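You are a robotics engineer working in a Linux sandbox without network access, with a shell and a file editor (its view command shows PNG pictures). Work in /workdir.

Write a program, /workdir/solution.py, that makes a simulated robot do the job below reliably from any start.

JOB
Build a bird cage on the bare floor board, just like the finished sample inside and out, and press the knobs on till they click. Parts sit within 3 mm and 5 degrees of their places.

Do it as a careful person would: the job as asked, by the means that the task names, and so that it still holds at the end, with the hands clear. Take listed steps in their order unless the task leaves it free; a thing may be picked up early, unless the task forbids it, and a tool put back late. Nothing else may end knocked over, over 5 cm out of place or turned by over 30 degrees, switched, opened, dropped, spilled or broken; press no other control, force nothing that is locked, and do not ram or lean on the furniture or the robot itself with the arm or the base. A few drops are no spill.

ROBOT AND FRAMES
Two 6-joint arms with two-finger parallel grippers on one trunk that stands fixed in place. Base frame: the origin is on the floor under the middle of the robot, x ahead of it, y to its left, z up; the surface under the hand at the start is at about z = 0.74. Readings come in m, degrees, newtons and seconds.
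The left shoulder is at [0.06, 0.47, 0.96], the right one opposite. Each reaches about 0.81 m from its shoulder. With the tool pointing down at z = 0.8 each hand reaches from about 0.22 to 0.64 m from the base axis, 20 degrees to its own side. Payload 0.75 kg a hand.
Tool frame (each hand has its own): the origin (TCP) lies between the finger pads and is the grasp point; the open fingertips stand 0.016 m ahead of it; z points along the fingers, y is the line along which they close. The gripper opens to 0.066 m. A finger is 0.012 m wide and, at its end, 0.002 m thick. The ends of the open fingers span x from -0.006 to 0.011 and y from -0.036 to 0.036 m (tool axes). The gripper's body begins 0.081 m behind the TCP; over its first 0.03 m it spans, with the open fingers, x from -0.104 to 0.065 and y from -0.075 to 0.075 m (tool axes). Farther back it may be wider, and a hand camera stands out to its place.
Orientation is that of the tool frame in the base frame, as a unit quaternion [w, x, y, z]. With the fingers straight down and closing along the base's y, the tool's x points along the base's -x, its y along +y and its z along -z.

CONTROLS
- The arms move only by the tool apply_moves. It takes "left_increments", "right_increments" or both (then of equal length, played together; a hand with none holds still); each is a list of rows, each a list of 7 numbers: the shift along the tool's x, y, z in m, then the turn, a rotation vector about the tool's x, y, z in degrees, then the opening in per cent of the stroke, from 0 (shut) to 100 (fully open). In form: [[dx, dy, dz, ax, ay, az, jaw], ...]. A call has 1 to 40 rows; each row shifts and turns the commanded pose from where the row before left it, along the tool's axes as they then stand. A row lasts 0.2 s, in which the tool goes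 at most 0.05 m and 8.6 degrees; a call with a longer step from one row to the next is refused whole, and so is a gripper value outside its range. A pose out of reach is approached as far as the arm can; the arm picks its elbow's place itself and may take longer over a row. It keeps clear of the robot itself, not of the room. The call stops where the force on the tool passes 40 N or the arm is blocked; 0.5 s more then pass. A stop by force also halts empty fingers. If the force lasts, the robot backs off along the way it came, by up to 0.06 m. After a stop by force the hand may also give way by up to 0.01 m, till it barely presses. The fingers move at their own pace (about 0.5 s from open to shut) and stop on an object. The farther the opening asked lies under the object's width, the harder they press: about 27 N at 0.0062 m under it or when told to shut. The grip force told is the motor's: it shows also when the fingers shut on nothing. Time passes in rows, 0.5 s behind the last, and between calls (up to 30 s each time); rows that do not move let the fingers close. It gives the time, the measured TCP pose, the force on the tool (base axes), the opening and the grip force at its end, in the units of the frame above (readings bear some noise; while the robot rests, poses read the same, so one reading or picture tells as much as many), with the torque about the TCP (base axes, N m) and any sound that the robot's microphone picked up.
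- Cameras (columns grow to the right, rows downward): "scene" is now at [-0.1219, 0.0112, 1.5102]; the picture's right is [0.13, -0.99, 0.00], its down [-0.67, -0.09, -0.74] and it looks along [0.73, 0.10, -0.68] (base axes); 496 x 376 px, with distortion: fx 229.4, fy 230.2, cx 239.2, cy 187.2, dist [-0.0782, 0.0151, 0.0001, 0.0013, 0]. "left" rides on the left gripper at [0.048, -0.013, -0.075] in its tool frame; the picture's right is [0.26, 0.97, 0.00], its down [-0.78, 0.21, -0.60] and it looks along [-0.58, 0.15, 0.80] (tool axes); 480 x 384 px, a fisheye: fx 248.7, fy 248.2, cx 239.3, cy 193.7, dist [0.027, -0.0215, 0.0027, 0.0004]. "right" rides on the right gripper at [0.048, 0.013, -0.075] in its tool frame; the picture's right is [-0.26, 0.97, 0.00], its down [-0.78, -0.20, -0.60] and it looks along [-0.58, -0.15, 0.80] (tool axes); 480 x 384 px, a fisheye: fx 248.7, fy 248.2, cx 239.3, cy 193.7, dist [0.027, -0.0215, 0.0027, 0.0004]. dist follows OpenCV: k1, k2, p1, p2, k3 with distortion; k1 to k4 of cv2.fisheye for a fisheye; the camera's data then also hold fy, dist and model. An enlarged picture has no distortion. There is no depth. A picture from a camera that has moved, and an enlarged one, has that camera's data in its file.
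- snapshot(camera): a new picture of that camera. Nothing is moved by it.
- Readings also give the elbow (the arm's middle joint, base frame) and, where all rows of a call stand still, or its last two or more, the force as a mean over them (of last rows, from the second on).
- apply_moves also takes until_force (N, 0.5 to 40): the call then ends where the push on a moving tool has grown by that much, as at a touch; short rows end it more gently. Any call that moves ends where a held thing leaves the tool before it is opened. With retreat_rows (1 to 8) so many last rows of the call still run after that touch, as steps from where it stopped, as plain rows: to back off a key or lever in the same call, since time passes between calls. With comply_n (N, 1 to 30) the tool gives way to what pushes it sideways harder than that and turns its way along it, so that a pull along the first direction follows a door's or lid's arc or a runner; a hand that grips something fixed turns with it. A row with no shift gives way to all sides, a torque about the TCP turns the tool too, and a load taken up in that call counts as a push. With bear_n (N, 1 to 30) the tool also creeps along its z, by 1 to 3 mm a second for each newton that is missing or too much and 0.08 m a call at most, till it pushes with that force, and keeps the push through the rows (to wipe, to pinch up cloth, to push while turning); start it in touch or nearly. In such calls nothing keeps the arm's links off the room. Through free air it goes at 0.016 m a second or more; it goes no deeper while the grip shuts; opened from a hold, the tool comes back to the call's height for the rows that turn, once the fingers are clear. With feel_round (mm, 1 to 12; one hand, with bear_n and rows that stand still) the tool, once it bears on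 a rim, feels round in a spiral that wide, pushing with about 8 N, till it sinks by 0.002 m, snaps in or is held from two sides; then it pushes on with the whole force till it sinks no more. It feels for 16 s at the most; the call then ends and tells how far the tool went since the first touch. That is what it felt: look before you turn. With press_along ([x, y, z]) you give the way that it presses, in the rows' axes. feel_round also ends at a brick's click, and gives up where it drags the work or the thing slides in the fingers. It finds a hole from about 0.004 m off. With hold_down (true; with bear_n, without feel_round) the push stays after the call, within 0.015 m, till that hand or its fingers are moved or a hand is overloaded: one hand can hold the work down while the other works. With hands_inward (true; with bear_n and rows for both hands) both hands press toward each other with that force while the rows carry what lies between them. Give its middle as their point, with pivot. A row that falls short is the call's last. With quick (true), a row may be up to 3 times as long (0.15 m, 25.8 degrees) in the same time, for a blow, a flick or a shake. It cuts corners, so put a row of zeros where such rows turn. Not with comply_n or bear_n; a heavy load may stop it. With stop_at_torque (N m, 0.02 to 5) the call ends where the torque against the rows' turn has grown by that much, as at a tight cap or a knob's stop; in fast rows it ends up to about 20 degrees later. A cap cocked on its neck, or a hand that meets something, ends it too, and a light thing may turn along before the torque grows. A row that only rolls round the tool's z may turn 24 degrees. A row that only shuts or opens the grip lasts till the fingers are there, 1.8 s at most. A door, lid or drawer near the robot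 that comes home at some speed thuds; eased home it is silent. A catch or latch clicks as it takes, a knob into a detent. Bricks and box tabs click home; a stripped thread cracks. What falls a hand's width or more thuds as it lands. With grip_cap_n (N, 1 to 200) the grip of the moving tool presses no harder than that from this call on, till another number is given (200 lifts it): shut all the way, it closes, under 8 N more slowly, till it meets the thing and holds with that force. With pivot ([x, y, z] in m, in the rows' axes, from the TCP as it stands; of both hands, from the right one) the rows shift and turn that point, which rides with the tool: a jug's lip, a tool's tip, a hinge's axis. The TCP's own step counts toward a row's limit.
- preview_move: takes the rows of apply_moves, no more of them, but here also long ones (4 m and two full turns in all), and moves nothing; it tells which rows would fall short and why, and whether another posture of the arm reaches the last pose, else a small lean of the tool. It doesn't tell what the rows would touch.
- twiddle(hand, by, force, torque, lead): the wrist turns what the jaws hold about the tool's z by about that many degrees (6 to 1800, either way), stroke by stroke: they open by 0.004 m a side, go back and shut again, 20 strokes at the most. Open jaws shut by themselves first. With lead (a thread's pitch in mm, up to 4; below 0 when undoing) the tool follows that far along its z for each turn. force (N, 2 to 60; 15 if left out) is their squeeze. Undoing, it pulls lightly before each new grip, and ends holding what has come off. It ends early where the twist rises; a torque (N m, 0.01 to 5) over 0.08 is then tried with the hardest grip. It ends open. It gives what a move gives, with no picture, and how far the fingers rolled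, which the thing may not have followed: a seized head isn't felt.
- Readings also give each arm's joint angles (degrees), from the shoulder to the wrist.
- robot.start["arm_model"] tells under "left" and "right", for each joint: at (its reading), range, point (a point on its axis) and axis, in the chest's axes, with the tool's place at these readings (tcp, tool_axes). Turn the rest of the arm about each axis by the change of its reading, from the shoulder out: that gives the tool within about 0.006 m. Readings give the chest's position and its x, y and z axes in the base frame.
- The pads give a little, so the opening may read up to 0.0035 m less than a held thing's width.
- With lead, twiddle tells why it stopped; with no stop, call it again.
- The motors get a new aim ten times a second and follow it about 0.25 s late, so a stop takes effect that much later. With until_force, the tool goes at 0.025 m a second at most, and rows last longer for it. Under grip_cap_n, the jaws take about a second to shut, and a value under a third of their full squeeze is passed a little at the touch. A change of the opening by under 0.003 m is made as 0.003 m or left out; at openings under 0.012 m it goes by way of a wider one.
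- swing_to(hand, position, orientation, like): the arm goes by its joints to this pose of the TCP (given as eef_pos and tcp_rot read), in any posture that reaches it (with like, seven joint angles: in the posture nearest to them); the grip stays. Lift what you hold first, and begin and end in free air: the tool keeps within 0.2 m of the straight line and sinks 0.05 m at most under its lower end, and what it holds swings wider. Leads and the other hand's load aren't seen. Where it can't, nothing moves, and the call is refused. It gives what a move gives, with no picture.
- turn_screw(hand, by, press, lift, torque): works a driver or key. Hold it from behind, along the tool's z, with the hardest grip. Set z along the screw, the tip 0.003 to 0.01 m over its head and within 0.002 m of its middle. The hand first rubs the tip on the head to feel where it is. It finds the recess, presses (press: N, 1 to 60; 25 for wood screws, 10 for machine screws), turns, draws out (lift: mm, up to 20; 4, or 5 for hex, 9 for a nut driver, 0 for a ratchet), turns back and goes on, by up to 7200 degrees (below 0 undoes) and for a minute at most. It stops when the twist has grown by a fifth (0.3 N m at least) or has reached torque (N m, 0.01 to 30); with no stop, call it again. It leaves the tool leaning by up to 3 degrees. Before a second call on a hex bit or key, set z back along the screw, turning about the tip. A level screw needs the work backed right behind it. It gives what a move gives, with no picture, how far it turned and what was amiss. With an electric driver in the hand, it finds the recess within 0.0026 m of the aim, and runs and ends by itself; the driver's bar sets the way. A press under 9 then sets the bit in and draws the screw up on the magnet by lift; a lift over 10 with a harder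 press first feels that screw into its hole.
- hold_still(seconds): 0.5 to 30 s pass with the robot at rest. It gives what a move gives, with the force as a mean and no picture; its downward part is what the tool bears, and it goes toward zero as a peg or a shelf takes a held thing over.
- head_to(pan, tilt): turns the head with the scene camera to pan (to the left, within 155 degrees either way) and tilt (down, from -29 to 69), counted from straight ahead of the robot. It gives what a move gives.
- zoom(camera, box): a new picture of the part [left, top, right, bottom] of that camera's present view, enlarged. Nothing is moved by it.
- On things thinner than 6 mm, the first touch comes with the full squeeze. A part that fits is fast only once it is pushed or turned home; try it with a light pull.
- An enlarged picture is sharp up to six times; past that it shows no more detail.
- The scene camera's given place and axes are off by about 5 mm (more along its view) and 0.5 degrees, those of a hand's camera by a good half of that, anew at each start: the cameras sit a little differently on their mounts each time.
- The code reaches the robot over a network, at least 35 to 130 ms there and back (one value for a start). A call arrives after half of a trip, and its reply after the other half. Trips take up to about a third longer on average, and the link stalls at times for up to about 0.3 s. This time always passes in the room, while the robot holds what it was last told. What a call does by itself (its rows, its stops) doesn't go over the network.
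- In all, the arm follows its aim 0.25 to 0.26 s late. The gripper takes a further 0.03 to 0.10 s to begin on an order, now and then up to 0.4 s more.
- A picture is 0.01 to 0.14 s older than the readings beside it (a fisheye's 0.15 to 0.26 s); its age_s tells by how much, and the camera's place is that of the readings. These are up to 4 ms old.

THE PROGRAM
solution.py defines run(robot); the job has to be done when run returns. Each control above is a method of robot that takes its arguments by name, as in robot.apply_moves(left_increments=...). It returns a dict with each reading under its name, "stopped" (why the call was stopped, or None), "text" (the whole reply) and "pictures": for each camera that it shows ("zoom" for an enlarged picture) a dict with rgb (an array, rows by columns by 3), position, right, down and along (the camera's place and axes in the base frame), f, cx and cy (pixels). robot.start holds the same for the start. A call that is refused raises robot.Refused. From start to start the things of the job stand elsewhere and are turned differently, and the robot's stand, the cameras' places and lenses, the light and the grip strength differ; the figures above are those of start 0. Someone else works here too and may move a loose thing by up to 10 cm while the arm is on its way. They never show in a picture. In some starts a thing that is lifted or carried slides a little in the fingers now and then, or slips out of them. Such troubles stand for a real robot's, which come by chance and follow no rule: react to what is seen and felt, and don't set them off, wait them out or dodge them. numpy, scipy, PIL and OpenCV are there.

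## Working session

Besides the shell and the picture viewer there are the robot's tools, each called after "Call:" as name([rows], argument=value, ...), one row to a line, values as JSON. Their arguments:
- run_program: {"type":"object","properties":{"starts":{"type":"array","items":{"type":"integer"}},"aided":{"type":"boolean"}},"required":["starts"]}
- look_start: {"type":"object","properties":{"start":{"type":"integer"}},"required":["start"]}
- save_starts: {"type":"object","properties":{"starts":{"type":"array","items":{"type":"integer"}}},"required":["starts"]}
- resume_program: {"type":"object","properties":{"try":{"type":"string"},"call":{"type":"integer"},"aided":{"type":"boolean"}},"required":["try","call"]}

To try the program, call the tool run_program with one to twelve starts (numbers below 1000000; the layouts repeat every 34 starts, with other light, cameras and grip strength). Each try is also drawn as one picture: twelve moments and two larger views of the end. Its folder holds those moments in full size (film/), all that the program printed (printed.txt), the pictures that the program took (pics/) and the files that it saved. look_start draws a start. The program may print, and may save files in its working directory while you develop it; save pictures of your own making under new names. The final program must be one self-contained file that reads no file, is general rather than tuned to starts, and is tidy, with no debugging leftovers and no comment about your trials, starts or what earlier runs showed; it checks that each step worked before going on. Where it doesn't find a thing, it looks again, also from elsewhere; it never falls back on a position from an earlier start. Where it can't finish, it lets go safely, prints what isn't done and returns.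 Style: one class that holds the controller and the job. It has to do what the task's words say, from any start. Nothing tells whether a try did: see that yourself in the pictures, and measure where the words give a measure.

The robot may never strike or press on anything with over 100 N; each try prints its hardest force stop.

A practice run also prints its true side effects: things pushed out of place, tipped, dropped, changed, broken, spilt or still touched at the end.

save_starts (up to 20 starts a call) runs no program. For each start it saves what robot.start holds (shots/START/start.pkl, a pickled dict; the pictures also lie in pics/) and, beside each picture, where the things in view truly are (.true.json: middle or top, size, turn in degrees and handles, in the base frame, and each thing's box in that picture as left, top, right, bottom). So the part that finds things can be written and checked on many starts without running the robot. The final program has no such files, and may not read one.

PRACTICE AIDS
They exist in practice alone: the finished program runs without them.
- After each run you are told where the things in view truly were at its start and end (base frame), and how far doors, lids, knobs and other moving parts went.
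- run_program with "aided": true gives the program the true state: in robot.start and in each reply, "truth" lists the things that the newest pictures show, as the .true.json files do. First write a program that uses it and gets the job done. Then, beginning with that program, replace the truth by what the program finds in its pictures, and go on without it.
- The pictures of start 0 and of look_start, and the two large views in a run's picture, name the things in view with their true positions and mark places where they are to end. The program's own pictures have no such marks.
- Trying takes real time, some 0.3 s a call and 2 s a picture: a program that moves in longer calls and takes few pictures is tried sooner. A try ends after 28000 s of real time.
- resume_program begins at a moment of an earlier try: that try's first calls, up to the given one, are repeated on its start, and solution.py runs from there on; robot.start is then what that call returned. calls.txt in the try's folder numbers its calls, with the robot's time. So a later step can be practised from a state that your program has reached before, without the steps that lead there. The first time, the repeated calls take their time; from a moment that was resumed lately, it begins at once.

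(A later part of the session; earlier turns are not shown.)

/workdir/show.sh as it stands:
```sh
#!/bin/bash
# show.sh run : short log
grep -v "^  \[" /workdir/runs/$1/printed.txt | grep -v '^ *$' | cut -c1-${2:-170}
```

```bash
cd /workdir && cat src/f_look.py src/z_dev.py src/run_dev.py
```

```text
    # ------------------------------------------------------------ looking

    def scenery(self):
        return self.things + self.arms[0].body + self.arms[1].body

    @staticmethod
    def view_of(camera, lens):
        view = SimpleNamespace(lens=lens, camera=camera, rgb=lens["rgb"].astype(np.float32))
        tint = colour_cast(view) if len(camera.tints) < 9 else None
        if tint is not None:
            camera.tints.append(tint)
            camera.tint = np.median(camera.tints, 0)
        return view

    def picture(self, camera, points=None, margin=0.02):
        """A new view, enlarged round the points where that gains something."""
        whole = SimpleNamespace(lens=camera.lens, camera=camera)
        size, half = np.array(camera.lens["rgb"].shape[1::-1]), np.inf
        if points is not None:
            uv = np.clip(pixels(whole, points), 0, size)
            scale = camera.lens["f"] / length(np.mean(points, 0) - world(camera)[:3, 3])
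            half = max(np.ptp(uv, axis=0).max() / 2 + margin * scale, 0.045 * scale, 40)
        if half < 135:
            middle = np.clip((uv.min(0) + uv.max(0)) / 2, half, size - half)
            box = np.r_[middle - half, middle + half].astype(int).tolist()
            lens = self.call("zoom", camera=camera.name, box=box)["pictures"]["zoom"]
        else:
            lens = self.call("snapshot", camera=camera.name)["pictures"][camera.name]
        for arm in self.arms:
            if arm.camera is camera:
                self.refine_joints(arm, lens_pose(lens) @ inv(arm.bracket), 0.02)
        return self.view_of(camera, lens)

    def shows(self, camera, points, but=()):
        """Which of the points a camera sees, through the given things if need be."""
        whole = SimpleNamespace(lens=camera.lens, camera=camera, rgb=camera.lens["rgb"])
        eye = world(camera)[:3, 3]
        depth = cast([thing for thing in self.scenery() if thing not in but], eye, unit(points - eye)).depth
        return in_picture(whole, points, 15) & (depth > length(points - eye) - 0.012)

    def match(self, views, targets, least=None):
        """Fit the targets to the views; the belief stays as it was unless the first of them matches well."""
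        memory = remember(self.belief)
        result = fit(self.belief, views, self.scenery(), targets)
        result.good = result.match[targets[0].name] > (least or fair_match(targets[0])) and result.strain < 7
        if not result.good:
            recall(self.belief, memory)
        return result

    def best_of(self, group, poses, views, place, turn, least=0.42):
        """Try poses for the first of a group of things, each with so much doubt, and keep the one that fits best."""
        lead, best = group[0], None
        loosen(self.belief, lead, 0, 0)
        memory = remember(self.belief)
        for T in poses:
            put(lead, T)
            loosen(self.belief, lead, place, turn, afresh=True)
            result = fit(self.belief, views, self.scenery(), group)
            counts = np.array([result.count[thing.name] for thing in group])
            worth = counts @ [result.match[thing.name] for thing in group] / (counts.sum() + 8)
            if worth > least:
                least, best = worth, remember(self.belief)
            recall(self.belief, memory)
        if best:
            recall(self.belief, best)
        return least if best else 0

    def viewpoints(self, arm, points, distance, preference=None, but=(), keep_off=None):
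        """Joint angles, the best first, from which the hand's camera sees the points well."""
        count, middle = 3000, points.mean(0)
        turns = (about(2, self.chance.uniform(-180, 180, count)) @ about(1, self.chance.uniform(110, 175, count))
                 @ about(2, self.chance.uniform(-180, 180, count)))
        ways, ranges = turns[:, :3, 2].copy(), distance * self.chance.uniform(1, 1.5, count)
        eyes = middle - ways * ranges[:, None]
        tools = turns @ about(1, 20) @ about(0, -5 * arm.side)
        tools[:, :3, 3] = eyes - tools[:, :3, :3] @ arm.camera.local[:3, 3]
        joints = self.joints_for(arm, tools)[:, 0]
        cost = awkwardness(joints) + 0.7 * length((joints - arm.joints) * JOINT_SWEEP) + 2 * ranges / distance
        cost = np.nan_to_num(cost + (preference(ways, joints) if preference else 0), nan=np.inf, posinf=np.inf)
        order = [k for k in np.argsort(cost)[:500] if np.isfinite(cost[k])]
        obstacles = self.obstacles(arm)
        if keep_off is not None:
            obstacles = [np.concatenate(pair) for pair in zip(obstacles, keep_off)]
        order = np.array(order, int)[self.loaded_gaps(arm, joints[order], obstacles) > 0.03][:40] if order else []
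        if not len(order):
            return []
        blockers = [thing for thing in self.things + self.other(arm).body if thing not in but]
        for k in order:
            depth = cast(blockers, eyes[k], unit(points - eyes[k])).depth
            cost[k] += 5 * np.mean(depth < length(points - eyes[k]) - 0.012)
        return joints[order[np.argsort(cost[order])]]

    def go_to_see(self, arm, points, distance=0.2, **wishes):
        for joints in self.viewpoints(arm, points, distance, **wishes)[:3]:
            if self.route(arm, joints) is not None:
                self.travel(arm, joints)
                return True
        return False

    # ------------------------------------------------------------ finding the things

    def missing(self):
        return [thing for thing in self.kit if thing.parent is None and thing not in self.things]

    def forget(self, lead):
        self.things = [thing for thing in self.things if not rides_on(thing, lead)]
        self.stale = True

    def find(self, lead, views):
        """Look for a thing that rests on the table, with those that ride on it."""
        group, others = self.group_of(lead), self.scenery()
        small = np.ptp(corners(group), axis=0).max() < 0.08
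        self.things += group
        loosen(self.belief, lead, 0, 0)
        memory = remember(self.belief)
        for view in views:
            poses = likely_poses(view, unexplained(view, others), group, RESTS[lead.kind], WORK_AREA, self.chance)
            if lead.kind == "knob":
                poses = [spun for T in poses for spun in knob_turns(T, 45)]
            if self.best_of(group, poses, [view], *(((3, 3, 0), (0, 0, 20)) if small else ((7, 7, 0), (0, 0, 4)))):
                found = world(lead).copy()
                recall(self.belief, memory)
                put(lead, found)
                loosen(self.belief, lead, (4, 4, 0) if small else (8, 8, 0), (0, 0, 15 if small else 2), afresh=True)
                if self.match([self.picture(view.camera, corners(group))], group, 0.5).good:
                    return
        self.forget(lead)

    def table_view(self, low, high):
        spots = np.array([(x, y, TABLE_Z) for x in (0.22, 0.88) for y in (low, high)])
        return self.picture(self.head, spots, 0)

    def table_views(self):
        return [self.table_view(y - 0.2, y + 0.2) for y in (0.0, -0.36, 0.36)]

    def misplaced(self, views):
        """The large things on the table that don't show where they are believed to be."""
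        out = []
        for lead in self.kit:
            if lead.parent is None and lead in self.things and lead not in [self.sample] + self.loose_and_small():
                memory = remember(self.belief)
                loosen(self.belief, lead, (1, 1, 0), (0, 0, 0.5))
                result = fit(self.belief, views, self.scenery(), [lead])
                recall(self.belief, memory)
                if result.count[lead.name] > 9 and result.match[lead.name] < 0.35:
                    out.append(lead)
        return out

    def review(self):
        """Check that the large things are where they are believed to be, and look for whatever has gone astray."""
        if self.stale or self.misplaced(self.table_views()):
            self.gather()

    def gather(self):
        """With the arms out of the way, look over the table for the things whose places aren't known."""
        for arm in self.arms:
            self.park(arm)
        views = self.table_views()
        for lead in self.misplaced(views):
            self.forget(lead)
        whole = self.table_view(-0.5, 0.55)
        for lead in self.missing():
            self.find(lead, views if lead.kind in ("knob", "cup") else [whole] + views)
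        self.stale = False

    def search(self):
        """Look for the missing things with the hands' cameras, at the spots that the head doesn't see."""
        spots = np.array([(x, y, TABLE_Z + 0.01) for x in np.arange(0.27, 0.75, 0.025) for y in np.arange(-0.6, 0.6, 0.025)])
        spots = spots[least_gaps(np.array([[pose(spot)] for spot in spots]), np.zeros((1, 3)), boxes_of(self.things)) > 0.008]
        spots = spots[~self.shows(self.head, spots)]
        while len(spots) and self.missing():
            near = length(spots[:, None] - spots) < 0.09
            patch = near[near.sum(1).argmax()]
            arm = self.arms[int(spots[patch, 1].mean() < 0)]
            if self.go_to_see(arm, spots[patch], 0.22):
                view = self.picture(arm.camera)
                for lead in self.missing():
                    self.find(lead, [view])
                patch |= self.shows(arm.camera, spots) & (length(spots - world(arm.camera)[:3, 3]) < 0.35)
            spots = spots[~patch]
        self.stale = False

    def look_round(self):
        """Place the hands' cameras by the fingers that they see, and turn the head to the table."""
        for arm in self.arms:
            self.match([self.view_of(arm.camera, arm.camera.lens)], arm.fingers)
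            loosen(self.belief, arm.camera, (0.15, 0.15, 0.6), 0, world(arm.tool))
            self.swing(arm, self.parking(arm))
        self.call("head_to", pan=0, tilt=48)
        lens = self.call("snapshot", camera="scene")["pictures"]["scene"]
        self.head = self.new_camera("scene", lens)
        loosen(self.belief, self.head, (5, 5, 8), 0.5, world(self.head))
        self.edge = table_edge(self.view_of(self.head, lens))

    def calibrate(self, arm):
        """Find the joints' errors from views of the known things, taken in postures that differ much."""
        def sameness(_, joints):
            visited = [self.parking(arm)] + arm.visited
            return -np.minimum(length((joints[:, None] - visited) * (2, 1, 1, 1, 1, 0.5)).min(1), 90) / 30

        while len(arm.visited) < 4:
            if not self.go_to_see(arm, corners([self.board]), 0.28, preference=sameness):
                raise RuntimeError(f"the {arm.name} hand gets no view of the board")
            targets = [thing for thing in self.kit if thing in self.things and thing.kind != "knob"]
            if not self.match([self.picture(arm.camera)], targets).good:
                raise RuntimeError("the board isn't where it was")
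            arm.visited.append(arm.joints)
        self.park(arm)

    def seat(self, part, holder, T):
        """Take it that the part sits in its holder at this pose, but for its play."""
        part.parent = holder
        put(part, T)
        place, turn = PLAY[part.kind.split()[-1]]
        loosen(self.belief, part, place, turn, T, afresh=True)
        if holder.kind == "wall rack":
            loosen(self.belief, part, (2, 0, 0), (2, 0, 0), T)

    def views_of(self, points, but=(), margin=0.02):
        """Views from all cameras that have a fair share of the points in sight."""
        views = []
        for camera in [self.head] + [arm.camera for arm in self.arms]:
            seen = self.shows(camera, points, but)
            if seen.mean() > 0.25 and (camera is self.head or length(world(camera)[:3, 3] - points.mean(0)) < 0.42):
                views.append(self.picture(camera, points[seen], margin))
        return views


import pickle, time, io, base64, zlib, sys
np.set_printoptions(precision=2, suppress=True, linewidth=200)
_fit = fit
LOG = []
VERBOSE = [True]
def short(n): return n.replace(' of the ', '/').replace(' rack', 'R').replace('sample', 'S')
def overlay(view, things, targets, scale=1.5):
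    im = cv2.resize(view.lens['rgb'], None, fx=scale, fy=scale, interpolation=cv2.INTER_CUBIC)
    m = edge_marks(view, things, targets, most=1500)
    if m:
        find_edges(m, 4); ok = ((m.score > .1) & (np.abs(m.place) < 1.3)).any(1)
        for p, o in zip(m.uv, ok):
            c = (p + .5) * scale - .5
            cv2.circle(im, (int(c[0] * 16), int(c[1] * 16)), 12, (0, 255, 255) if o else (255, 0, 255), -1, cv2.LINE_AA, 4)
    return im
class Dev(CageBuilder):
    n = 0; calls = 0
    def call(self, control, **a):
        r = super().call(control, **a); self.calls += 1; self.last = {k: v for k, v in r.items() if k != 'pictures'}; self.now = r.get('time_s', 0) or getattr(self, 'now', 0)
        for l in r['text'].splitlines():
            if control not in ('zoom', 'snapshot') and not l.startswith(('left_', 'right_', 'time_s', 'chest', 'head pan', 'left joints', 'right joints', 'stops so far', 'stopped in')): print('  TEXT', self.calls, l[:200])
        if r.get('stopped'): print('  STOP', self.calls, control, r['stopped'])
        return r
    def note(self, tag, views, targets, text):
        self.n += 1
        print(f'  [{self.n}@{self.calls}] {tag}', '+'.join(v.camera.name for v in views), text)
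        ims = [overlay(v, self.scenery(), targets) for v in views]; H = max(i.shape[0] for i in ims)
        cv2.imwrite(f'v{self.n:03d}.jpg', np.hstack([np.pad(i, ((0, H - i.shape[0]), (0, 0), (0, 0))) for i in ims])[..., ::-1], [1, 88])
    def match(self, views, targets, *a, **k):
        before = world(targets[0]).copy(); t = time.process_time()
        r = super().match(views, targets, *a, **k)
        d = difference(world(targets[0]), before)
        self.note('match', views, targets, ('ok ' if r.good else 'BAD ') + ' '.join(f'{short(x.name)}:{r.match[x.name]:.2f}/{r.count[x.name]}' for x in targets[:3]) + f' all {r.overall:.2f} strain {r.strain:.1f} moved {d[:3]/MM} {d[3:]/DEG} {time.process_time()-t:.1f}s')
        return r
    def best_of(self, group, poses, views, *a, **k):
        t = time.process_time(); r = super().best_of(group, poses, views, *a, **k)
        self.note('best_of', views, group, f'{short(group[0].name)} n={len(poses)} worth {r:.2f} at {centre(group[0])/MM} {heading(world(group[0])[:,0]):.0f} {time.process_time()-t:.1f}s')
        return r
    def drive(self, arm, path, force=(0, 0, 0), touching=False):
        j0, aim0 = arm.joints.copy(), arm.aim.copy()
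        r = super().drive(arm, path, force, touching)
        LOG.append(dict(arm=arm.name, j0=j0, aim0=aim0, path=path, force=np.array(force), touching=touching, j1=arm.joints.copy(), aim1=arm.aim.copy(), held=arm.held and arm.held.kind, stopped=r, call=self.calls, lag=arm.lag.copy(), f=self.last[arm.name + '_force']))
        return r
    def report(self):
        for a in self.arms: print(a.name, 'offsets', self.offsets(a), 'mount', difference(a.camera.local, a.bracket)[:3] / MM, 'lag', a.lag[:, 2])
    def dump(self, name):
        r, self.robot = self.robot, None
        for c in [self.head] + [a.camera for a in self.arms]: c.lens = dict(c.lens, rgb=np.zeros_like(c.lens['rgb']))
        pickle.dump(self.__dict__, open(name, 'wb')); self.robot = r
    fails = 0
    def review(self):
        self.dump(f'ck{self.calls:03d}.pkl'); self.steps -= 1
        if self.steps < 0: raise KeyboardInterrupt
        super().review()
    def recover(self, *a, **k):
        self.fails += 1; self.dump(f'fail{self.calls:03d}.pkl')
        if self.fails > MAXFAIL: raise KeyboardInterrupt
        super().recover(*a, **k)
    def say(self, what, plan):
        g = world(plan.part) @ plan.grip
        print(f'== @{self.calls} t={self.now:.0f} {what} {short(plan.part.name)} {plan.arm.name} cost {plan.cost:.1f} tilt {np.arccos(-g[2,2])/DEG:.0f}', f'width {plan.how.width/MM:.0f} to {plan.path[-1][:2,3]/MM} {heading(plan.path[-1][:,0]):.0f}' if what == 'pull' else f'to {plan.goal[:3,3]/MM}')
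    def fit_part(self, plan): self.say('fit', plan); super().fit_part(plan)
    def lay_aside(self, plan): self.say('aside', plan); super().lay_aside(plan)
    def straighten(self, plan): print(f'== @{self.calls} straighten {short(plan.part.name)} {plan.arm.name} {plan.cost:.1f}'); super().straighten(plan)
    def pull(self, plan): self.say('pull', plan); super().pull(plan)
    def set_jaws(self, arm, width, *a, **k):
        r = super().set_jaws(arm, width, *a, **k)
        if width == 0 or abs(arm.width - width) > .003: print(f'   jaws @{self.calls} {width/MM:.0f} -> {arm.width/MM:.1f}')
        return r
MAXFAIL = 7
def run(robot):
    if CK:
        d = Dev.__new__(Dev); d.__dict__.update(pickle.loads(zlib.decompress(base64.b64decode(CK)))); d.robot = robot
        for t in d.kit + d.places + d.scenery(): t.shape = SHAPES.get(t.kind)
        d.__dict__.setdefault('stale', False); d.__dict__.setdefault('clicked', [])
        for a in d.arms: a.__dict__.setdefault('opening', .03); a.__dict__.setdefault('grip_width', 0)
        d.read(robot.start)
    else: d = Dev(robot)
    d.steps = STEPS
    try: d.build(not CK)
    except KeyboardInterrupt: pass
    except Exception:
        import traceback; traceback.print_exc(file=sys.stdout)
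    print('END', sum(p.part is not None for p in d.places), 'clicked', len(d.clicked), 'fails', d.fails, 'cpu', round(time.process_time()))
    pickle.dump(LOG, open('drives.pkl', 'wb'))
    d.dump('end.pkl'); print(' \n' * 900)
```

```bash
cd /workdir && cat src/g_plan.py
```

```text
    # ------------------------------------------------------------ choosing grips and spots

    def stances(self, arm, places, grips, rise):
        """How awkward each grip is at each place, and the joints: backed off, at the place, half risen and risen."""
        tools = places[:, None] @ grips
        joints = self.joints_for(arm, np.stack([tools @ shift(z=-BACK_OFF), tools, shift(z=rise / 2) @ tools,
                                                shift(z=rise) @ tools], 2))
        cost = awkwardness(joints).max(-2)
        cost[np.abs(np.diff(joints, axis=-3)).max((-3, -1)) > 50] = np.inf
        return cost.min(-1), np.take_along_axis(joints, cost.argmin(-1)[..., None, None, None], -2)[..., 0, :]

    def tightness(self, arm, joints, width, opening, obstacles):
        """A cost for each stance that grows as the arm comes near to things."""
        if not len(joints):
            return np.zeros(0)
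        way = np.concatenate([joints, (joints[:, :2] + joints[:, 1:3]) / 2], 1)
        widths = np.tile([opening, opening, width, width, opening, width], len(way))
        gaps = self.gaps(arm, way.reshape(-1, 6), obstacles, widths, 0.018).reshape(len(way), -1)
        gaps = np.minimum(gaps.min(1), gaps[:, 0] / 2)
        return np.where(gaps > 0.0012, (np.maximum(0.009 - gaps, 0) / 0.005) ** 2, np.inf)

    def takes(self, arm, part, how, but=()):
        """The cost of taking a part where it is by each grip, and the stances."""
        (cost,), (joints,) = self.stances(arm, world(part)[None], how.tools, how.lift)
        able, obstacles = np.isfinite(cost), self.obstacles(arm, [part, *but], other_arm=False)
        cost[able] += how.costs[able] + self.tightness(arm, joints[able], how.width, how.opening, obstacles)
        return cost, joints

    def offers(self, part, how):
        """For each arm that can take a part, or already holds it, the grips with their costs and stances."""
        for arm in self.arms:
            if arm.held is part:
                return [(arm, inv(part.local)[None], np.zeros(1), arm.joints[None])]
        found = [(arm, *self.takes(arm, part, how)) for arm in self.arms]
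        return [(arm, how.tools[np.isfinite(cost)], cost[np.isfinite(cost)], joints[np.isfinite(cost), 0])
                for arm, cost, joints in found if np.isfinite(cost).any()]

    def plan(self, part, how, offers, goals, rise, extra=0.0, but=None):
        """The best of the offered grips to take a part to one of the goals, each of which may cost extra."""
        best = SimpleNamespace(cost=np.inf, part=part)
        for arm, grips, taking, take in offers if len(goals) else ():
            obstacles = self.obstacles(arm, [part, but], other_arm=False)
            putting, put_down = self.stances(arm, shift(z=how.drop) @ goals, grips, rise - how.drop)
            total = putting + taking + np.reshape(extra, (-1, 1))
            order = np.argsort(total, axis=None)[:min(np.isfinite(total).sum(), 1500)]
            for first in range(0, len(order), 20):
                goal, grip = np.unravel_index(order[first:first + 20], total.shape)
                if total[goal[0], grip[0]] > best.cost:
                    break
                cost = total[goal, grip] + self.tightness(arm, put_down[goal, grip], how.width, how.width + 0.01, obstacles)
                k = cost.argmin()
                if cost[k] < best.cost:
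                    best = SimpleNamespace(cost=cost[k], arm=arm, part=part, how=how, grip=grips[grip[k]],
                                           goal=goals[goal[k]], start=world(part).copy(), place=None,
                                           take=take[grip[k]], hover=put_down[goal[k], grip[k], 3])
        return best

    @staticmethod
    def goals(place, board):
        """The poses that look the same as a part in its place, on a board with the given pose."""
        return board @ place.local @ about(2, np.arange(0, 360, place.symmetry))

    def plans_for(self, part, places):
        """A plan to take the part to each of the places."""
        how, plans = HANDLING[part.kind], []
        offers = self.offers(part, how)
        for place in places:
            goals = self.goals(place, world(self.board))[:None if place.kind == part.kind else 0]
            plans.append(self.plan(part, how, offers, goals, how.depth + HOVER, but=place.part))
            plans[-1].place = place
        return plans

    def share_out(self, parts, places):
        """The plans that bring the parts to the places at the least cost, and that cost."""
        plans = [self.plans_for(part, places) for part in parts]
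        cost = np.reshape([min(plan.cost, 20) + 99 * (plan.part.kind != plan.place.kind) for row in plans for plan in row],
                          (len(parts), len(places)))
        pairs = linear_sum_assignment(cost)
        return [plans[i][j] for i, j in zip(*pairs)], cost[pairs].sum()

    @staticmethod
    @contextmanager
    def supposing(moves):
        """Suppose for a while that parts have gone to other poses."""
        before = [(part, part.local) for part, _ in moves]
        for part, T in moves:
            put(part, T)
        yield
        for part, local in before:
            part.local = local

    def first_of(self, parts, places):
        """The plan to go on with: the one after which the rest is easiest."""
        def outlook(plan):
            with self.supposing([(plan.part, plan.goal)]):
                return 1.2 * plan.cost + self.share_out([part for part in parts if part is not plan.part],
                                                        [place for place in places if place is not plan.place])[1]

        plans = self.share_out(parts, places)[0]
        return min([plan for plan in plans if np.isfinite(plan.cost)], key=outlook, default=plans[0])

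    def placing(self, arm, place, boards):
        """How awkward each grip is at a place, for each pose of the board."""
        how = HANDLING[place.kind]
        goals = np.array([self.goals(place, board)[::max(1, 45 // place.symmetry)] for board in boards])
        cost = self.stances(arm, shift(z=how.drop) @ goals.reshape(-1, 4, 4), how.tools, how.depth + HOVER - how.drop)[0]
        return cost.reshape(*goals.shape[:2], -1).min(1)

    def onward(self, kind, spots, board):
        """How awkward it is to take a part from each of the spots to a place, on a board with the given pose."""
        how, cost = HANDLING[kind], np.full(len(spots), 12.0)
        for arm in self.arms if len(spots) else ():
            placing = np.min([self.placing(arm, place, [board])[0] for place in self.places
                              if place.kind == kind and not place.part], 0) + how.costs
            cost = np.minimum(cost, (self.stances(arm, spots, how.tools, how.lift)[0] + placing).min(1))
        return cost

    @staticmethod
    def room(thing, poses, obstacles):
        """The gap between a thing in each pose and some boxes."""
        return least_gaps(poses[:, None] @ thing.shape.middles, thing.shape.halves, obstacles, False, 0.12)

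    def on_table(self, poses, points):
        """How far inside the table's front edge the points lie, at the least, for each pose."""
        spots = poses @ np.c_[points, np.ones(len(points))].T
        return (spots[:, 0] - self.edge(spots[:, 1])).min(1)

    def plan_aside(self, part, way=()):
        """A plan to lay a part on a free spot, out of the way of the cage, from where it can go to its place."""
        how = HANDLING.get("lying " + part.kind, HANDLING[part.kind])
        spots = np.array([flat(*spot, 0, yaw) for *spot, yaw in
                          self.chance.uniform((0.27, -0.52, 0), (0.68, 0.55, 360), (2500, 3))]) @ RESTS[part.kind]
        spots[:100, :2, 3] = world(part)[:2, 3]
        room = self.room(part, spots, boxes_of([thing for thing in self.things if thing is not part]))
        room = np.minimum(room, self.room(part, spots, swept(self.board, [self.site])) - 0.04)
        room = np.minimum(room, self.room(part, spots, way)) if len(way) else room
        inside = self.on_table(spots, corners([frame("", kind=part.kind)]))
        good = np.flatnonzero((room > 0.018) & (inside > 0.02))[:300]
        extra = (self.onward(part.kind, spots[good], self.site) + (np.maximum(0.08 - room[good], 0) / 0.04) ** 2
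                 + np.maximum(0.05 - inside[good], 0) / 0.03 + 2 * length(spots[good, :2, 3] - world(part)[:2, 3]))
        best = np.argsort(extra)[:60]
        return self.plan(part, how, self.offers(part, how), spots[good[best]], how.lift, extra[best])

    def hemmed_in(self):
        """The knobs that can't be taken well once the cage stands."""
        parts, places = [sorted((thing for thing in group if thing.kind != "knob"), key=lambda thing: thing.kind)
                         for group in (self.parts, self.places)]
        with self.supposing([(part, world(place)) for part, place in zip(parts, places)]):
            return [knob for knob in self.loose_and_small() if knob.kind == "knob"
                    and self.room(knob, world(knob)[None], boxes_of([self.board]))[0] < 0.11
                    and min(self.takes(arm, knob, HANDLING["lying knob"])[0].min() for arm in self.arms) > 2]

    def loose_and_small(self):
        return [part for part in self.parts if part in self.things and part.parent is None and part.kind in ("knob", "cup")]

    def sweep(self, thing, goal):
        """Poses along which a thing can be dragged to a goal, the small things in that way, and a cost."""
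        small, start = self.loose_and_small(), world(thing)
        large = boxes_of([other for other in self.things if other not in small and not rides_on(other, thing)])
        twist, count = difference(goal, start), 40
        vias = twist * self.chance.uniform(0, 1, (count, 2))[:, [0, 0, 0, 1, 1, 1]]
        vias[:, :2] += self.chance.normal(0, 0.03, (count, 2))
        vias[0] = twist / 2
        paths = np.array([[nudged(start, t) for t in np.vstack([np.linspace(0, via, 9), np.linspace(via, twist, 9)[1:]])]
                          for via in vias])
        poses = paths.reshape(-1, 4, 4)
        room = self.room(thing, poses, large).reshape(count, -1)
        hits = np.array([self.room(thing, poses, boxes_of([other])).reshape(count, -1)[:, 1:].min(1) < 0.01 for other in small])
        cost = (np.maximum(np.minimum(room[:, 0] - 0.002, 0.012) - room.min(1), 0) / 0.003 + np.sum(hits, 0)
                + 3 * (length(vias[:, :2]) + length(vias[:, :2] - twist[:2])))
        k = cost.argmin()
        return SimpleNamespace(path=paths[k], cost=cost[k], in_way=[other for other, hit in zip(small, hits) if hit[k]])

    def best_site(self, thing, poses, cost):
        """Of the poses with their costs, the best one to drag a thing to."""
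        cost = cost + 0.6 * sum(self.room(thing, poses, boxes_of([other])) < 0.01 for other in self.loose_and_small())
        return poses[min(np.argsort(cost)[:8], key=lambda k: cost[k] + 0.5 * self.sweep(thing, poses[k]).cost)]

    def free_sites(self, thing, poses, feet):
        """Those of the poses in which a thing is clear of the other large things, with its feet on the table."""
        small = self.loose_and_small()
        large = boxes_of([other for other in self.things if other not in small and not rides_on(other, thing)])
        poses = poses[(self.room(thing, poses, large) > 0.02) & (self.on_table(poses, feet) > 0.006)]
        if not len(poses):
            raise RuntimeError(f"there is no room for the {thing.name} within reach")
        return poses

    def building_site(self):
        """A pose of the board in which the arms reach all its places."""
        boards = np.array([flat(x, y, 0, yaw) @ RESTS["board"] for x in np.arange(0.36, 0.5, 0.02)
                           for y in np.arange(-0.1, 0.19, 0.025) for yaw in range(0, 360, 15)])
        boards = self.free_sites(self.board, boards, np.array([(x, y, 0) for x, y in SOCKETS]) * MM)
        boards = boards[np.argsort(boards[:, 0, 3] + 0.3 * np.abs(boards[:, 1, 3] - 0.04))[:260]]
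        cost = 0.6 * length(rotvec(boards @ inv(world(self.board))))
        for kind in sorted({place.kind for place in self.places}):
            how, parts = HANDLING[kind], [part for part in self.parts if part.kind == kind and part in self.things]
            # Taking a part is counted no dearer than laying it aside first.
            taking = [np.min([how.costs + 4] + [self.takes(arm, part, how, self.parts)[0] for part in parts], 0)
                      for arm in self.arms]
            for place in self.places:
                if place.kind == kind and kind != "cup":
                    cost += np.minimum(15, np.min([(self.placing(arm, place, boards) + grips).min(1)
                                                   for arm, grips in zip(self.arms, taking)], 0))
        return self.best_site(self.board, boards, cost)

    def rack_site(self, part):
        """A pose of its rack from which a part can go to its place; the nearer to the rack's own, the better."""
        rack, spread = part.parent, np.array([0.04, 0.04, 0, 0, 0, 15 * DEG])
        racks = np.array([nudged(world(rack), twist) for twist in self.chance.standard_normal((400, 6)) * spread])
        racks = self.free_sites(rack, racks, corners([frame("", kind=rack.kind)]) * 0.7)
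        away = np.array([self.displacement(T, rack.home) for T in racks])
        return self.best_site(rack, racks, self.onward(part.kind, racks @ part.local, world(self.board)) + away + (away > 1))

    @staticmethod
    def displacement(T, home):
        """How far a rack stands from its own pose; up to 1, it may be left so."""
        off = difference(T, home)
        return max(length(off[:3]) / 0.03, length(off[3:]) / (15 * DEG))

    def plan_pull(self, thing, path):
        """The arm and grip that drag a thing best, and farthest, along a path."""
        best = SimpleNamespace(cost=np.inf)
        for arm, how in itertools.product(self.arms, [how for name, how in HANDLING.items() if name.endswith(thing.kind)]):
            awkward, joints = self.stances(arm, path, how.tools, how.lift)
            awkward[1:][np.abs(np.diff(joints[:, :, 1], axis=0)).max(-1) > 30] = np.inf
            cost = np.maximum.accumulate(awkward) + how.costs + np.linspace(10, 0, len(path))[:, None]
            cost[:2] = np.inf
            obstacles = self.obstacles(arm, self.group_of(thing), other_arm=False)
            taking = self.takes(arm, thing, how)[0]
            for grip in np.argsort(cost.min(0) + taking)[:25]:
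                able = np.isfinite(np.maximum.accumulate(awkward[:, grip]))
                tight = np.full(len(path), np.inf)
                tight[able] = self.tightness(arm, joints[able, grip], how.width, how.width, obstacles)
                total = cost[:, grip] + np.maximum.accumulate(tight) + taking[grip]
                if total.min() < best.cost:
                    best = SimpleNamespace(cost=total.min(), arm=arm, part=thing, how=how, grip=how.tools[grip],
                                           start=path[0], take=joints[0, grip, 0], path=path[1:total.argmin() + 1])
        return best
```

```bash
cd /workdir && ./show.sh 021_start34 | head -90
```

```text
== @46 t=98 pull board left cost 0.0 tilt 0 width 55 to [400.  75.] 90
   jaws @53 0 -> 53.6
== @63 t=136 aside knob 3 left cost 2.4 tilt 0 to [326.09 340.27 750.5 ]
   jaws @71 0 -> 28.4
== @81 t=158 aside knob 2 right cost 3.7 tilt 0 to [ 313.14 -475.8   750.5 ]
   jaws @90 0 -> 26.2
== @101 t=204 aside cup left cost 3.4 tilt 45 to [427.26 546.85 740.  ]
   jaws @110 0 -> 37.4
== @121 t=245 fit cup left cost 1.2 tilt 0 to [397.92 125.11 748.  ]
   jaws @127 0 -> 37.4
   plug off -3.7 [ 1.05 -1.21  8.05] [-0.42 -0.34 -0.07] tool [ 0.88 -0.99  3.08]
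== @154 t=288 fit post 2/postR left cost 1.2 tilt 60 to [465.69 181.2  760.  ]
   jaws @164 0 -> 18.8
   plug off -7.7 [-0.36  0.55  5.17] [-0.64 -0.45 -0.1 ] tool [-1.42  2.05 -0.89]
== @198 t=352 fit post 3/postR right cost 0.7 tilt 45 to [329.42 180.88 760.  ]
   jaws @207 0 -> 18.8
   plug off -6.0 [-0.17  0.16  6.92] [-0.02 -0.42  0.31] tool [-0.17 -0.94  0.88]
== @240 t=412 fit perch 1/postR right cost 0.3 tilt 30 to [397.92  28.26 760.  ]
   jaws @248 0 -> 10.8
   plug off -6.3 [ 0.01 -1.2   6.62] [-0.65 -0.25  0.07] tool [ 0.51 -0.25  0.57]
== @268 t=456 fit post 4/postR right cost 0.3 tilt 30 to [465.73 -35.09 760.  ]
   jaws @274 0 -> 19.2
   plug off -7.9 [ 0.08 -0.4   5.13] [ 0.   -0.09  0.29] tool [ 0.43 -0.08 -0.88]
== @307 t=501 fit post 5/postR right cost 0.1 tilt 15 to [330.2  -35.61 760.  ]
   jaws @314 0 -> 19.2
   plug off -7.8 [ 0.23 -0.6   5.14] [-0.43  0.12  0.21] tool [ 0.51  0.43 -0.87]
   leans [ 0.23 -0.34  0.52  0.51 -0.09  0.23 -0.19  0.57]
== @353 t=563 fit short wall 2/wallR left cost 0.1 tilt 0 to [397.54 181.02 760.  ]
   jaws @359 0 -> 4.8
   corners [-1.53  1.64  3.45  0.09  1.6  11.25]
   corners [-0.37  1.21 -6.12  0.96  1.74  1.92]
   corners [-2.95  1.14 -3.2  -2.15  0.52  4.33]
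   corners [ -3.54   0.23 -15.18  -3.28   1.31  -8.33]
the short wall 2 of the wall rack isn't where it was
   leans [ 3.75 11.8   0.58  0.54 -0.13  0.12 -4.64 -1.16]
== @409 straighten post 3/postR left 0.2
   leans [-10.09   6.06   0.48   0.64  -0.08   0.18  -0.     0.  ]
== @427 straighten post 3/postR left 0.0
   leans [ 3.8  12.34  0.64  0.53 -0.13  0.09 -4.48 -0.29]
== @445 straighten post 3/postR left 0.2
   leans [-9.55  6.19  0.56  0.67 -0.23  0.03  0.    0.  ]
== @463 straighten post 3/postR left 0.0
  TEXT 471 left hand out of reach, approached as far as the arm can: row 1 (row 1: the arm can't take that pose from this posture; short by 0.0 m and 3.0 degrees)
   leans [-0.1   9.24  0.73  0.29 -0.19 -0.17  9.21  0.3 ]
== @483 straighten post 3/postR left 0.3
   leans [-6.48  6.88  0.88  0.62 -0.13  0.15 -0.   -0.  ]
== @501 straighten post 3/postR left 0.0
   leans [ 5.73 16.3   0.92  0.55 -0.1  -0.07  0.    0.  ]
== @519 straighten post 3/postR left 0.1
   leans [ 0.7  15.47  0.56  0.61 -0.14  0.13  9.35  0.2 ]
== @537 straighten post 3/postR left 0.3
   leans [ 4.25 10.71  0.59  0.52 -0.11  0.12  4.97 -1.41]
== @555 straighten post 3/postR left 0.1
   leans [-3.2  15.29  0.76  0.51 -0.09  0.03 -2.28 -6.15]
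== @573 straighten post 3/postR left 0.3
   leans [ 0.41  8.35  0.69  0.47 -0.21  0.12  9.02 -4.25]
== @588 straighten post 2/postR left 0.2
   leans [ 0.21  7.79  0.53  0.54 -0.32  0.23  1.87 -5.49]
== @605 straighten post 3/postR left 0.3
   leans [ 0.16  2.08  0.44  0.52 -0.32  0.16 -4.66 -8.49]
== @622 straighten post 2/postR left 0.0
   leans [ 0.42  1.78  0.35  0.55 -0.39  0.38 -0.8  -8.02]
== @640 straighten post 2/postR left 0.0
   leans [ 0.46  1.73  0.28  0.59 -0.41  0.43 -0.46 -7.97]
== @658 straighten post 2/postR left 0.0
   leans [ 0.19  1.81  0.31  0.6  -0.52  0.24 -0.38 -7.99]
== @676 straighten post 2/postR left 0.0
   leans [ 0.15  2.25  0.35  0.33 -0.52  0.23 -0.5  -8.03]
== @694 straighten post 2/postR left 0.0
   leans [ 0.33  2.07  0.37  0.51 -0.43  0.33 -0.65 -8.  ]
== @712 straighten post 2/postR left 0.0
   leans [ 0.41  1.76  0.35  0.56 -0.5   0.25 -5.32 -8.95]
== @730 straighten post 2/postR left 0.0
   leans [ 0.42  1.76  0.34  0.57 -0.41  0.48  0.32 -7.8 ]
== @748 straighten post 2/postR left 0.0
   leans [ 0.43  1.77  0.27  0.57 -0.49  0.24 -0.72 -8.1 ]
== @766 straighten post 2/postR left 0.0
   leans [ 0.11  1.92  0.35  0.54 -0.48  0.25 -0.7  -8.08]
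== @783 straighten post 2/postR left 0.0
   leans [ 0.09  1.92  0.41  0.47 -0.38  0.38 -0.65 -8.02]
== @801 straighten post 2/postR left 0.0
   leans [ 0.06  1.96  0.44  0.45 -0.36  0.35 -0.45 -7.96]
== @819 straighten post 2/postR left 0.0
   leans [ 0.05  1.96  0.45  0.42 -0.36  0.33 -0.75 -8.03]
== @837 straighten post 2/postR left 0.0
   leans [ 0.02  1.98  0.48  0.24 -0.34  0.31 -0.53 -7.97]
== @855 straighten post 2/postR left 0.0
   leans [ 0.27  1.77  0.53  0.4  -0.35  0.32 -0.28 -7.88]
== @873 straighten post 2/postR left 0.0
   leans [-0.03  2.17  0.5   0.53 -0.32  0.32 -5.48 -8.7 ]
```

```bash
cd /workdir && grep -n "" runs/021_start34/printed.txt | sed -n '/@353 t=563/,/@409 straighten/p' | cut -c1-230; sed -n '353,395p' runs/021_start34/calls.txt | cut -c1-160; ls runs/021_start34/film; ./show.sh 021_start40 | sed -n '/fit short wall/,+14p' | head -40
```

```text
103:== @353 t=563 fit short wall 2/wallR left cost 0.1 tilt 0 to [397.54 181.02 760.  ]
104:  [76@357] match scene+left ok short wall 2/wallR:0.85/623 wallR:0.87/324 short wall 1/wallR:0.94/666 all 0.88 strain 1.7 moved [-0.08  0.12  0.  ] [-0.02  0.04 -0.17] 0.3s
105:   jaws @359 0 -> 4.8
106:  [77@365] match scene+left+right ok short wall 2/wallR:0.86/744 board:0.95/347 perch 1/postR:0.90/83 all 0.82 strain 1.7 moved [-0.09  0.62  0.2 ] [ 0.38 -0.07  0.01] 0.3s
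107:  [78@372] match scene+left+scene+left+right ok short wall 2/wallR:0.79/1532 board:0.85/542 perch 1/postR:0.90/279 all 0.78 strain 4.3 moved [-0.15 -0.2  -0.14] [-0.05  0.02  0.02] 0.5s
108:   corners [-1.53  1.64  3.45  0.09  1.6  11.25]
109:  [79@380] match scene+left+scene+left+right ok short wall 2/wallR:0.81/1621 board:0.87/538 perch 1/postR:0.91/278 all 0.80 strain 2.7 moved [ 0.   -0.25  0.19] [-0.06 -0.15 -0.01] 0.5s
110:   corners [-0.37  1.21 -6.12  0.96  1.74  1.92]
111:  [80@385] match scene+left+scene+right ok short wall 2/wallR:0.86/1349 board:0.84/418 perch 1/postR:0.90/279 all 0.79 strain 1.8 moved [ 0.36 -0.01  0.09] [-0.01 -0.1   0.01] 0.5s
112:   corners [-2.95  1.14 -3.2  -2.15  0.52  4.33]
113:  [81@392] match scene+left+scene+right ok short wall 2/wallR:0.86/1388 board:0.83/418 perch 1/postR:0.91/278 all 0.76 strain 2.3 moved [-0.29  0.02 -0.1 ] [-0.03  0.15 -0.03] 0.5s
114:   corners [ -3.54   0.23 -15.18  -3.28   1.31  -8.33]
115:  [82@399] match scene+left+right BAD short wall 2/wallR:0.37/733 board:0.69/458 perch 1/postR:0.87/192 all 0.45 strain 2.6 moved [0. 0. 0.] [0. 0. 0.] 0.4s
116:the short wall 2 of the wall rack isn't where it was
117:  [83@405] match scene ok board:0.97/227 perch 1/postR:0.90/153 post 2/postR:0.55/126 all 0.74 strain 1.1 moved [-0.    0.08  0.  ] [-0. -0. -0.] 0.2s
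118:  [84@406] best_of scene post 3/postR n=9 worth 0.66 at [324.36 182.64 840.25] 90 0.4s
119:  [85@407] best_of scene post 5/postR n=9 worth 0.86 at [330.24 -34.84 840.51] -1 0.4s
120:  [86@408] best_of scene post 4/postR n=9 worth 0.89 at [465.91 -35.   840.52] 89 0.4s
121:  [87@409] best_of scene post 2/postR n=9 worth 0.48 at [463.55 180.63 840.44] 1 0.4s
122:   leans [ 3.75 11.8   0.58  0.54 -0.13  0.12 -4.64 -1.16]
123:== @409 straighten post 3/postR left 0.2
353 565.0 s zoom
354 567.7 s apply_moves
355 571.6 s apply_moves
356 571.7 s zoom
357 571.9 s snapshot
358 574.1 s apply_moves
359 575.5 s apply_moves
360 577.5 s apply_moves
361 584.3 s apply_moves
362 590.7 s apply_moves
363 590.8 s zoom
364 591.0 s snapshot
365 591.1 s zoom
366 593.9 s apply_moves
367 596.9 s apply_moves
368 597.0 s zoom
369 597.2 s zoom
370 597.3 s zoom
371 597.4 s zoom
372 597.5 s zoom
373 599.6 s apply_moves
374 600.6 s apply_moves
375 602.5 s apply_moves
376 602.6 s zoom
377 602.7 s zoom
378 602.9 s zoom
379 603.0 s zoom
380 603.1 s zoom
381 605.0 s apply_moves
382 605.1 s zoom
383 605.2 s zoom
384 605.3 s zoom
385 605.5 s zoom
386 607.2 s apply_moves
387 608.4 s apply_moves
388 610.2 s apply_moves
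389 610.4 s zoom
390 610.5 s zoom
391 610.6 s zoom
392 610.8 s zoom
393 613.7 s apply_moves
394 617.3 s apply_moves
395 618.7 s apply_moves
00_0s.png
01_29s.png
02_98s.png
03_157s.png
04_270s.png
05_386s.png
06_594s.png
07_823s.png
08_1013s.png
09_1184s.png
10_1459s.png
11_1641s.png
== @371 t=515 fit short wall 1/wallR left cost 0.2 tilt 0 to [349.55 100.75 760.  ]
   jaws @377 0 -> 4.8
   corners [-0.77  1.35 -0.07  1.07  1.17  7.3 ]
   corners [-1.53  1.04 -4.52  0.24  1.21  3.4 ]
   corners [-1.64  0.9  -4.57 -0.2   0.92  3.42]
   corners [ -2.82   0.98 -12.31  -2.45   1.58  -4.76]
the short wall 1 of the wall rack isn't where it was
   leans [ -0.11   0.08  11.47   1.86   0.43 -16.95   0.71   0.19]
== @434 straighten post 4/postR left 0.3
   leans [ -0.09  -0.31  11.59   3.85   5.51 -12.99   0.64   0.08]
== @451 straighten post 4/postR left 0.0
   leans [-0.03 -0.2   0.   -0.    6.44 -6.35  0.68 -0.07]
== @468 straighten post 4/postR left 0.1
   leans [ -0.08  -0.1   -0.     0.     3.88 -11.16   0.94  -0.48]
== @485 straighten post 4/postR left 0.1
```

```bash
cd /workdir && python3 - <<'P'
import cv2,numpy as np
ims=[cv2.imread(f'runs/021_start34/v{n:03d}.jpg') for n in (78,79,80,81,82)]
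print([i.shape for i in ims])
P
ls runs/021_start34/pics | sed -n '190,235p'
```

```text
[(720, 3648, 3), (720, 3648, 3), (720, 2928, 3), (720, 2928, 3), (720, 2184, 3)]
1095_zoom.png
1103_zoom.json
1103_zoom.png
1104_zoom.json
1104_zoom.png
1105_zoom.json
1105_zoom.png
1107_zoom.json
1107_zoom.png
1108_zoom.json
1108_zoom.png
1109_zoom.json
1109_zoom.png
1110_zoom.json
1110_zoom.png
1111_zoom.json
1111_zoom.png
1122_zoom.json
1122_zoom.png
1123_zoom.json
1123_zoom.png
1124_zoom.json
1124_zoom.png
1126_zoom.json
1126_zoom.png
1127_zoom.json
1127_zoom.png
1128_zoom.json
1128_zoom.png
1129_zoom.json
1129_zoom.png
1130_zoom.json
1130_zoom.png
1137_zoom.json
1137_zoom.png
1138_zoom.json
1138_zoom.png
1139_zoom.json
1139_zoom.png
1141_zoom.json
1141_zoom.png
1142_zoom.json
1142_zoom.png
1143_zoom.json
1143_zoom.png
1144_zoom.json
```

View /workdir/runs/021_start34/v081.jpg

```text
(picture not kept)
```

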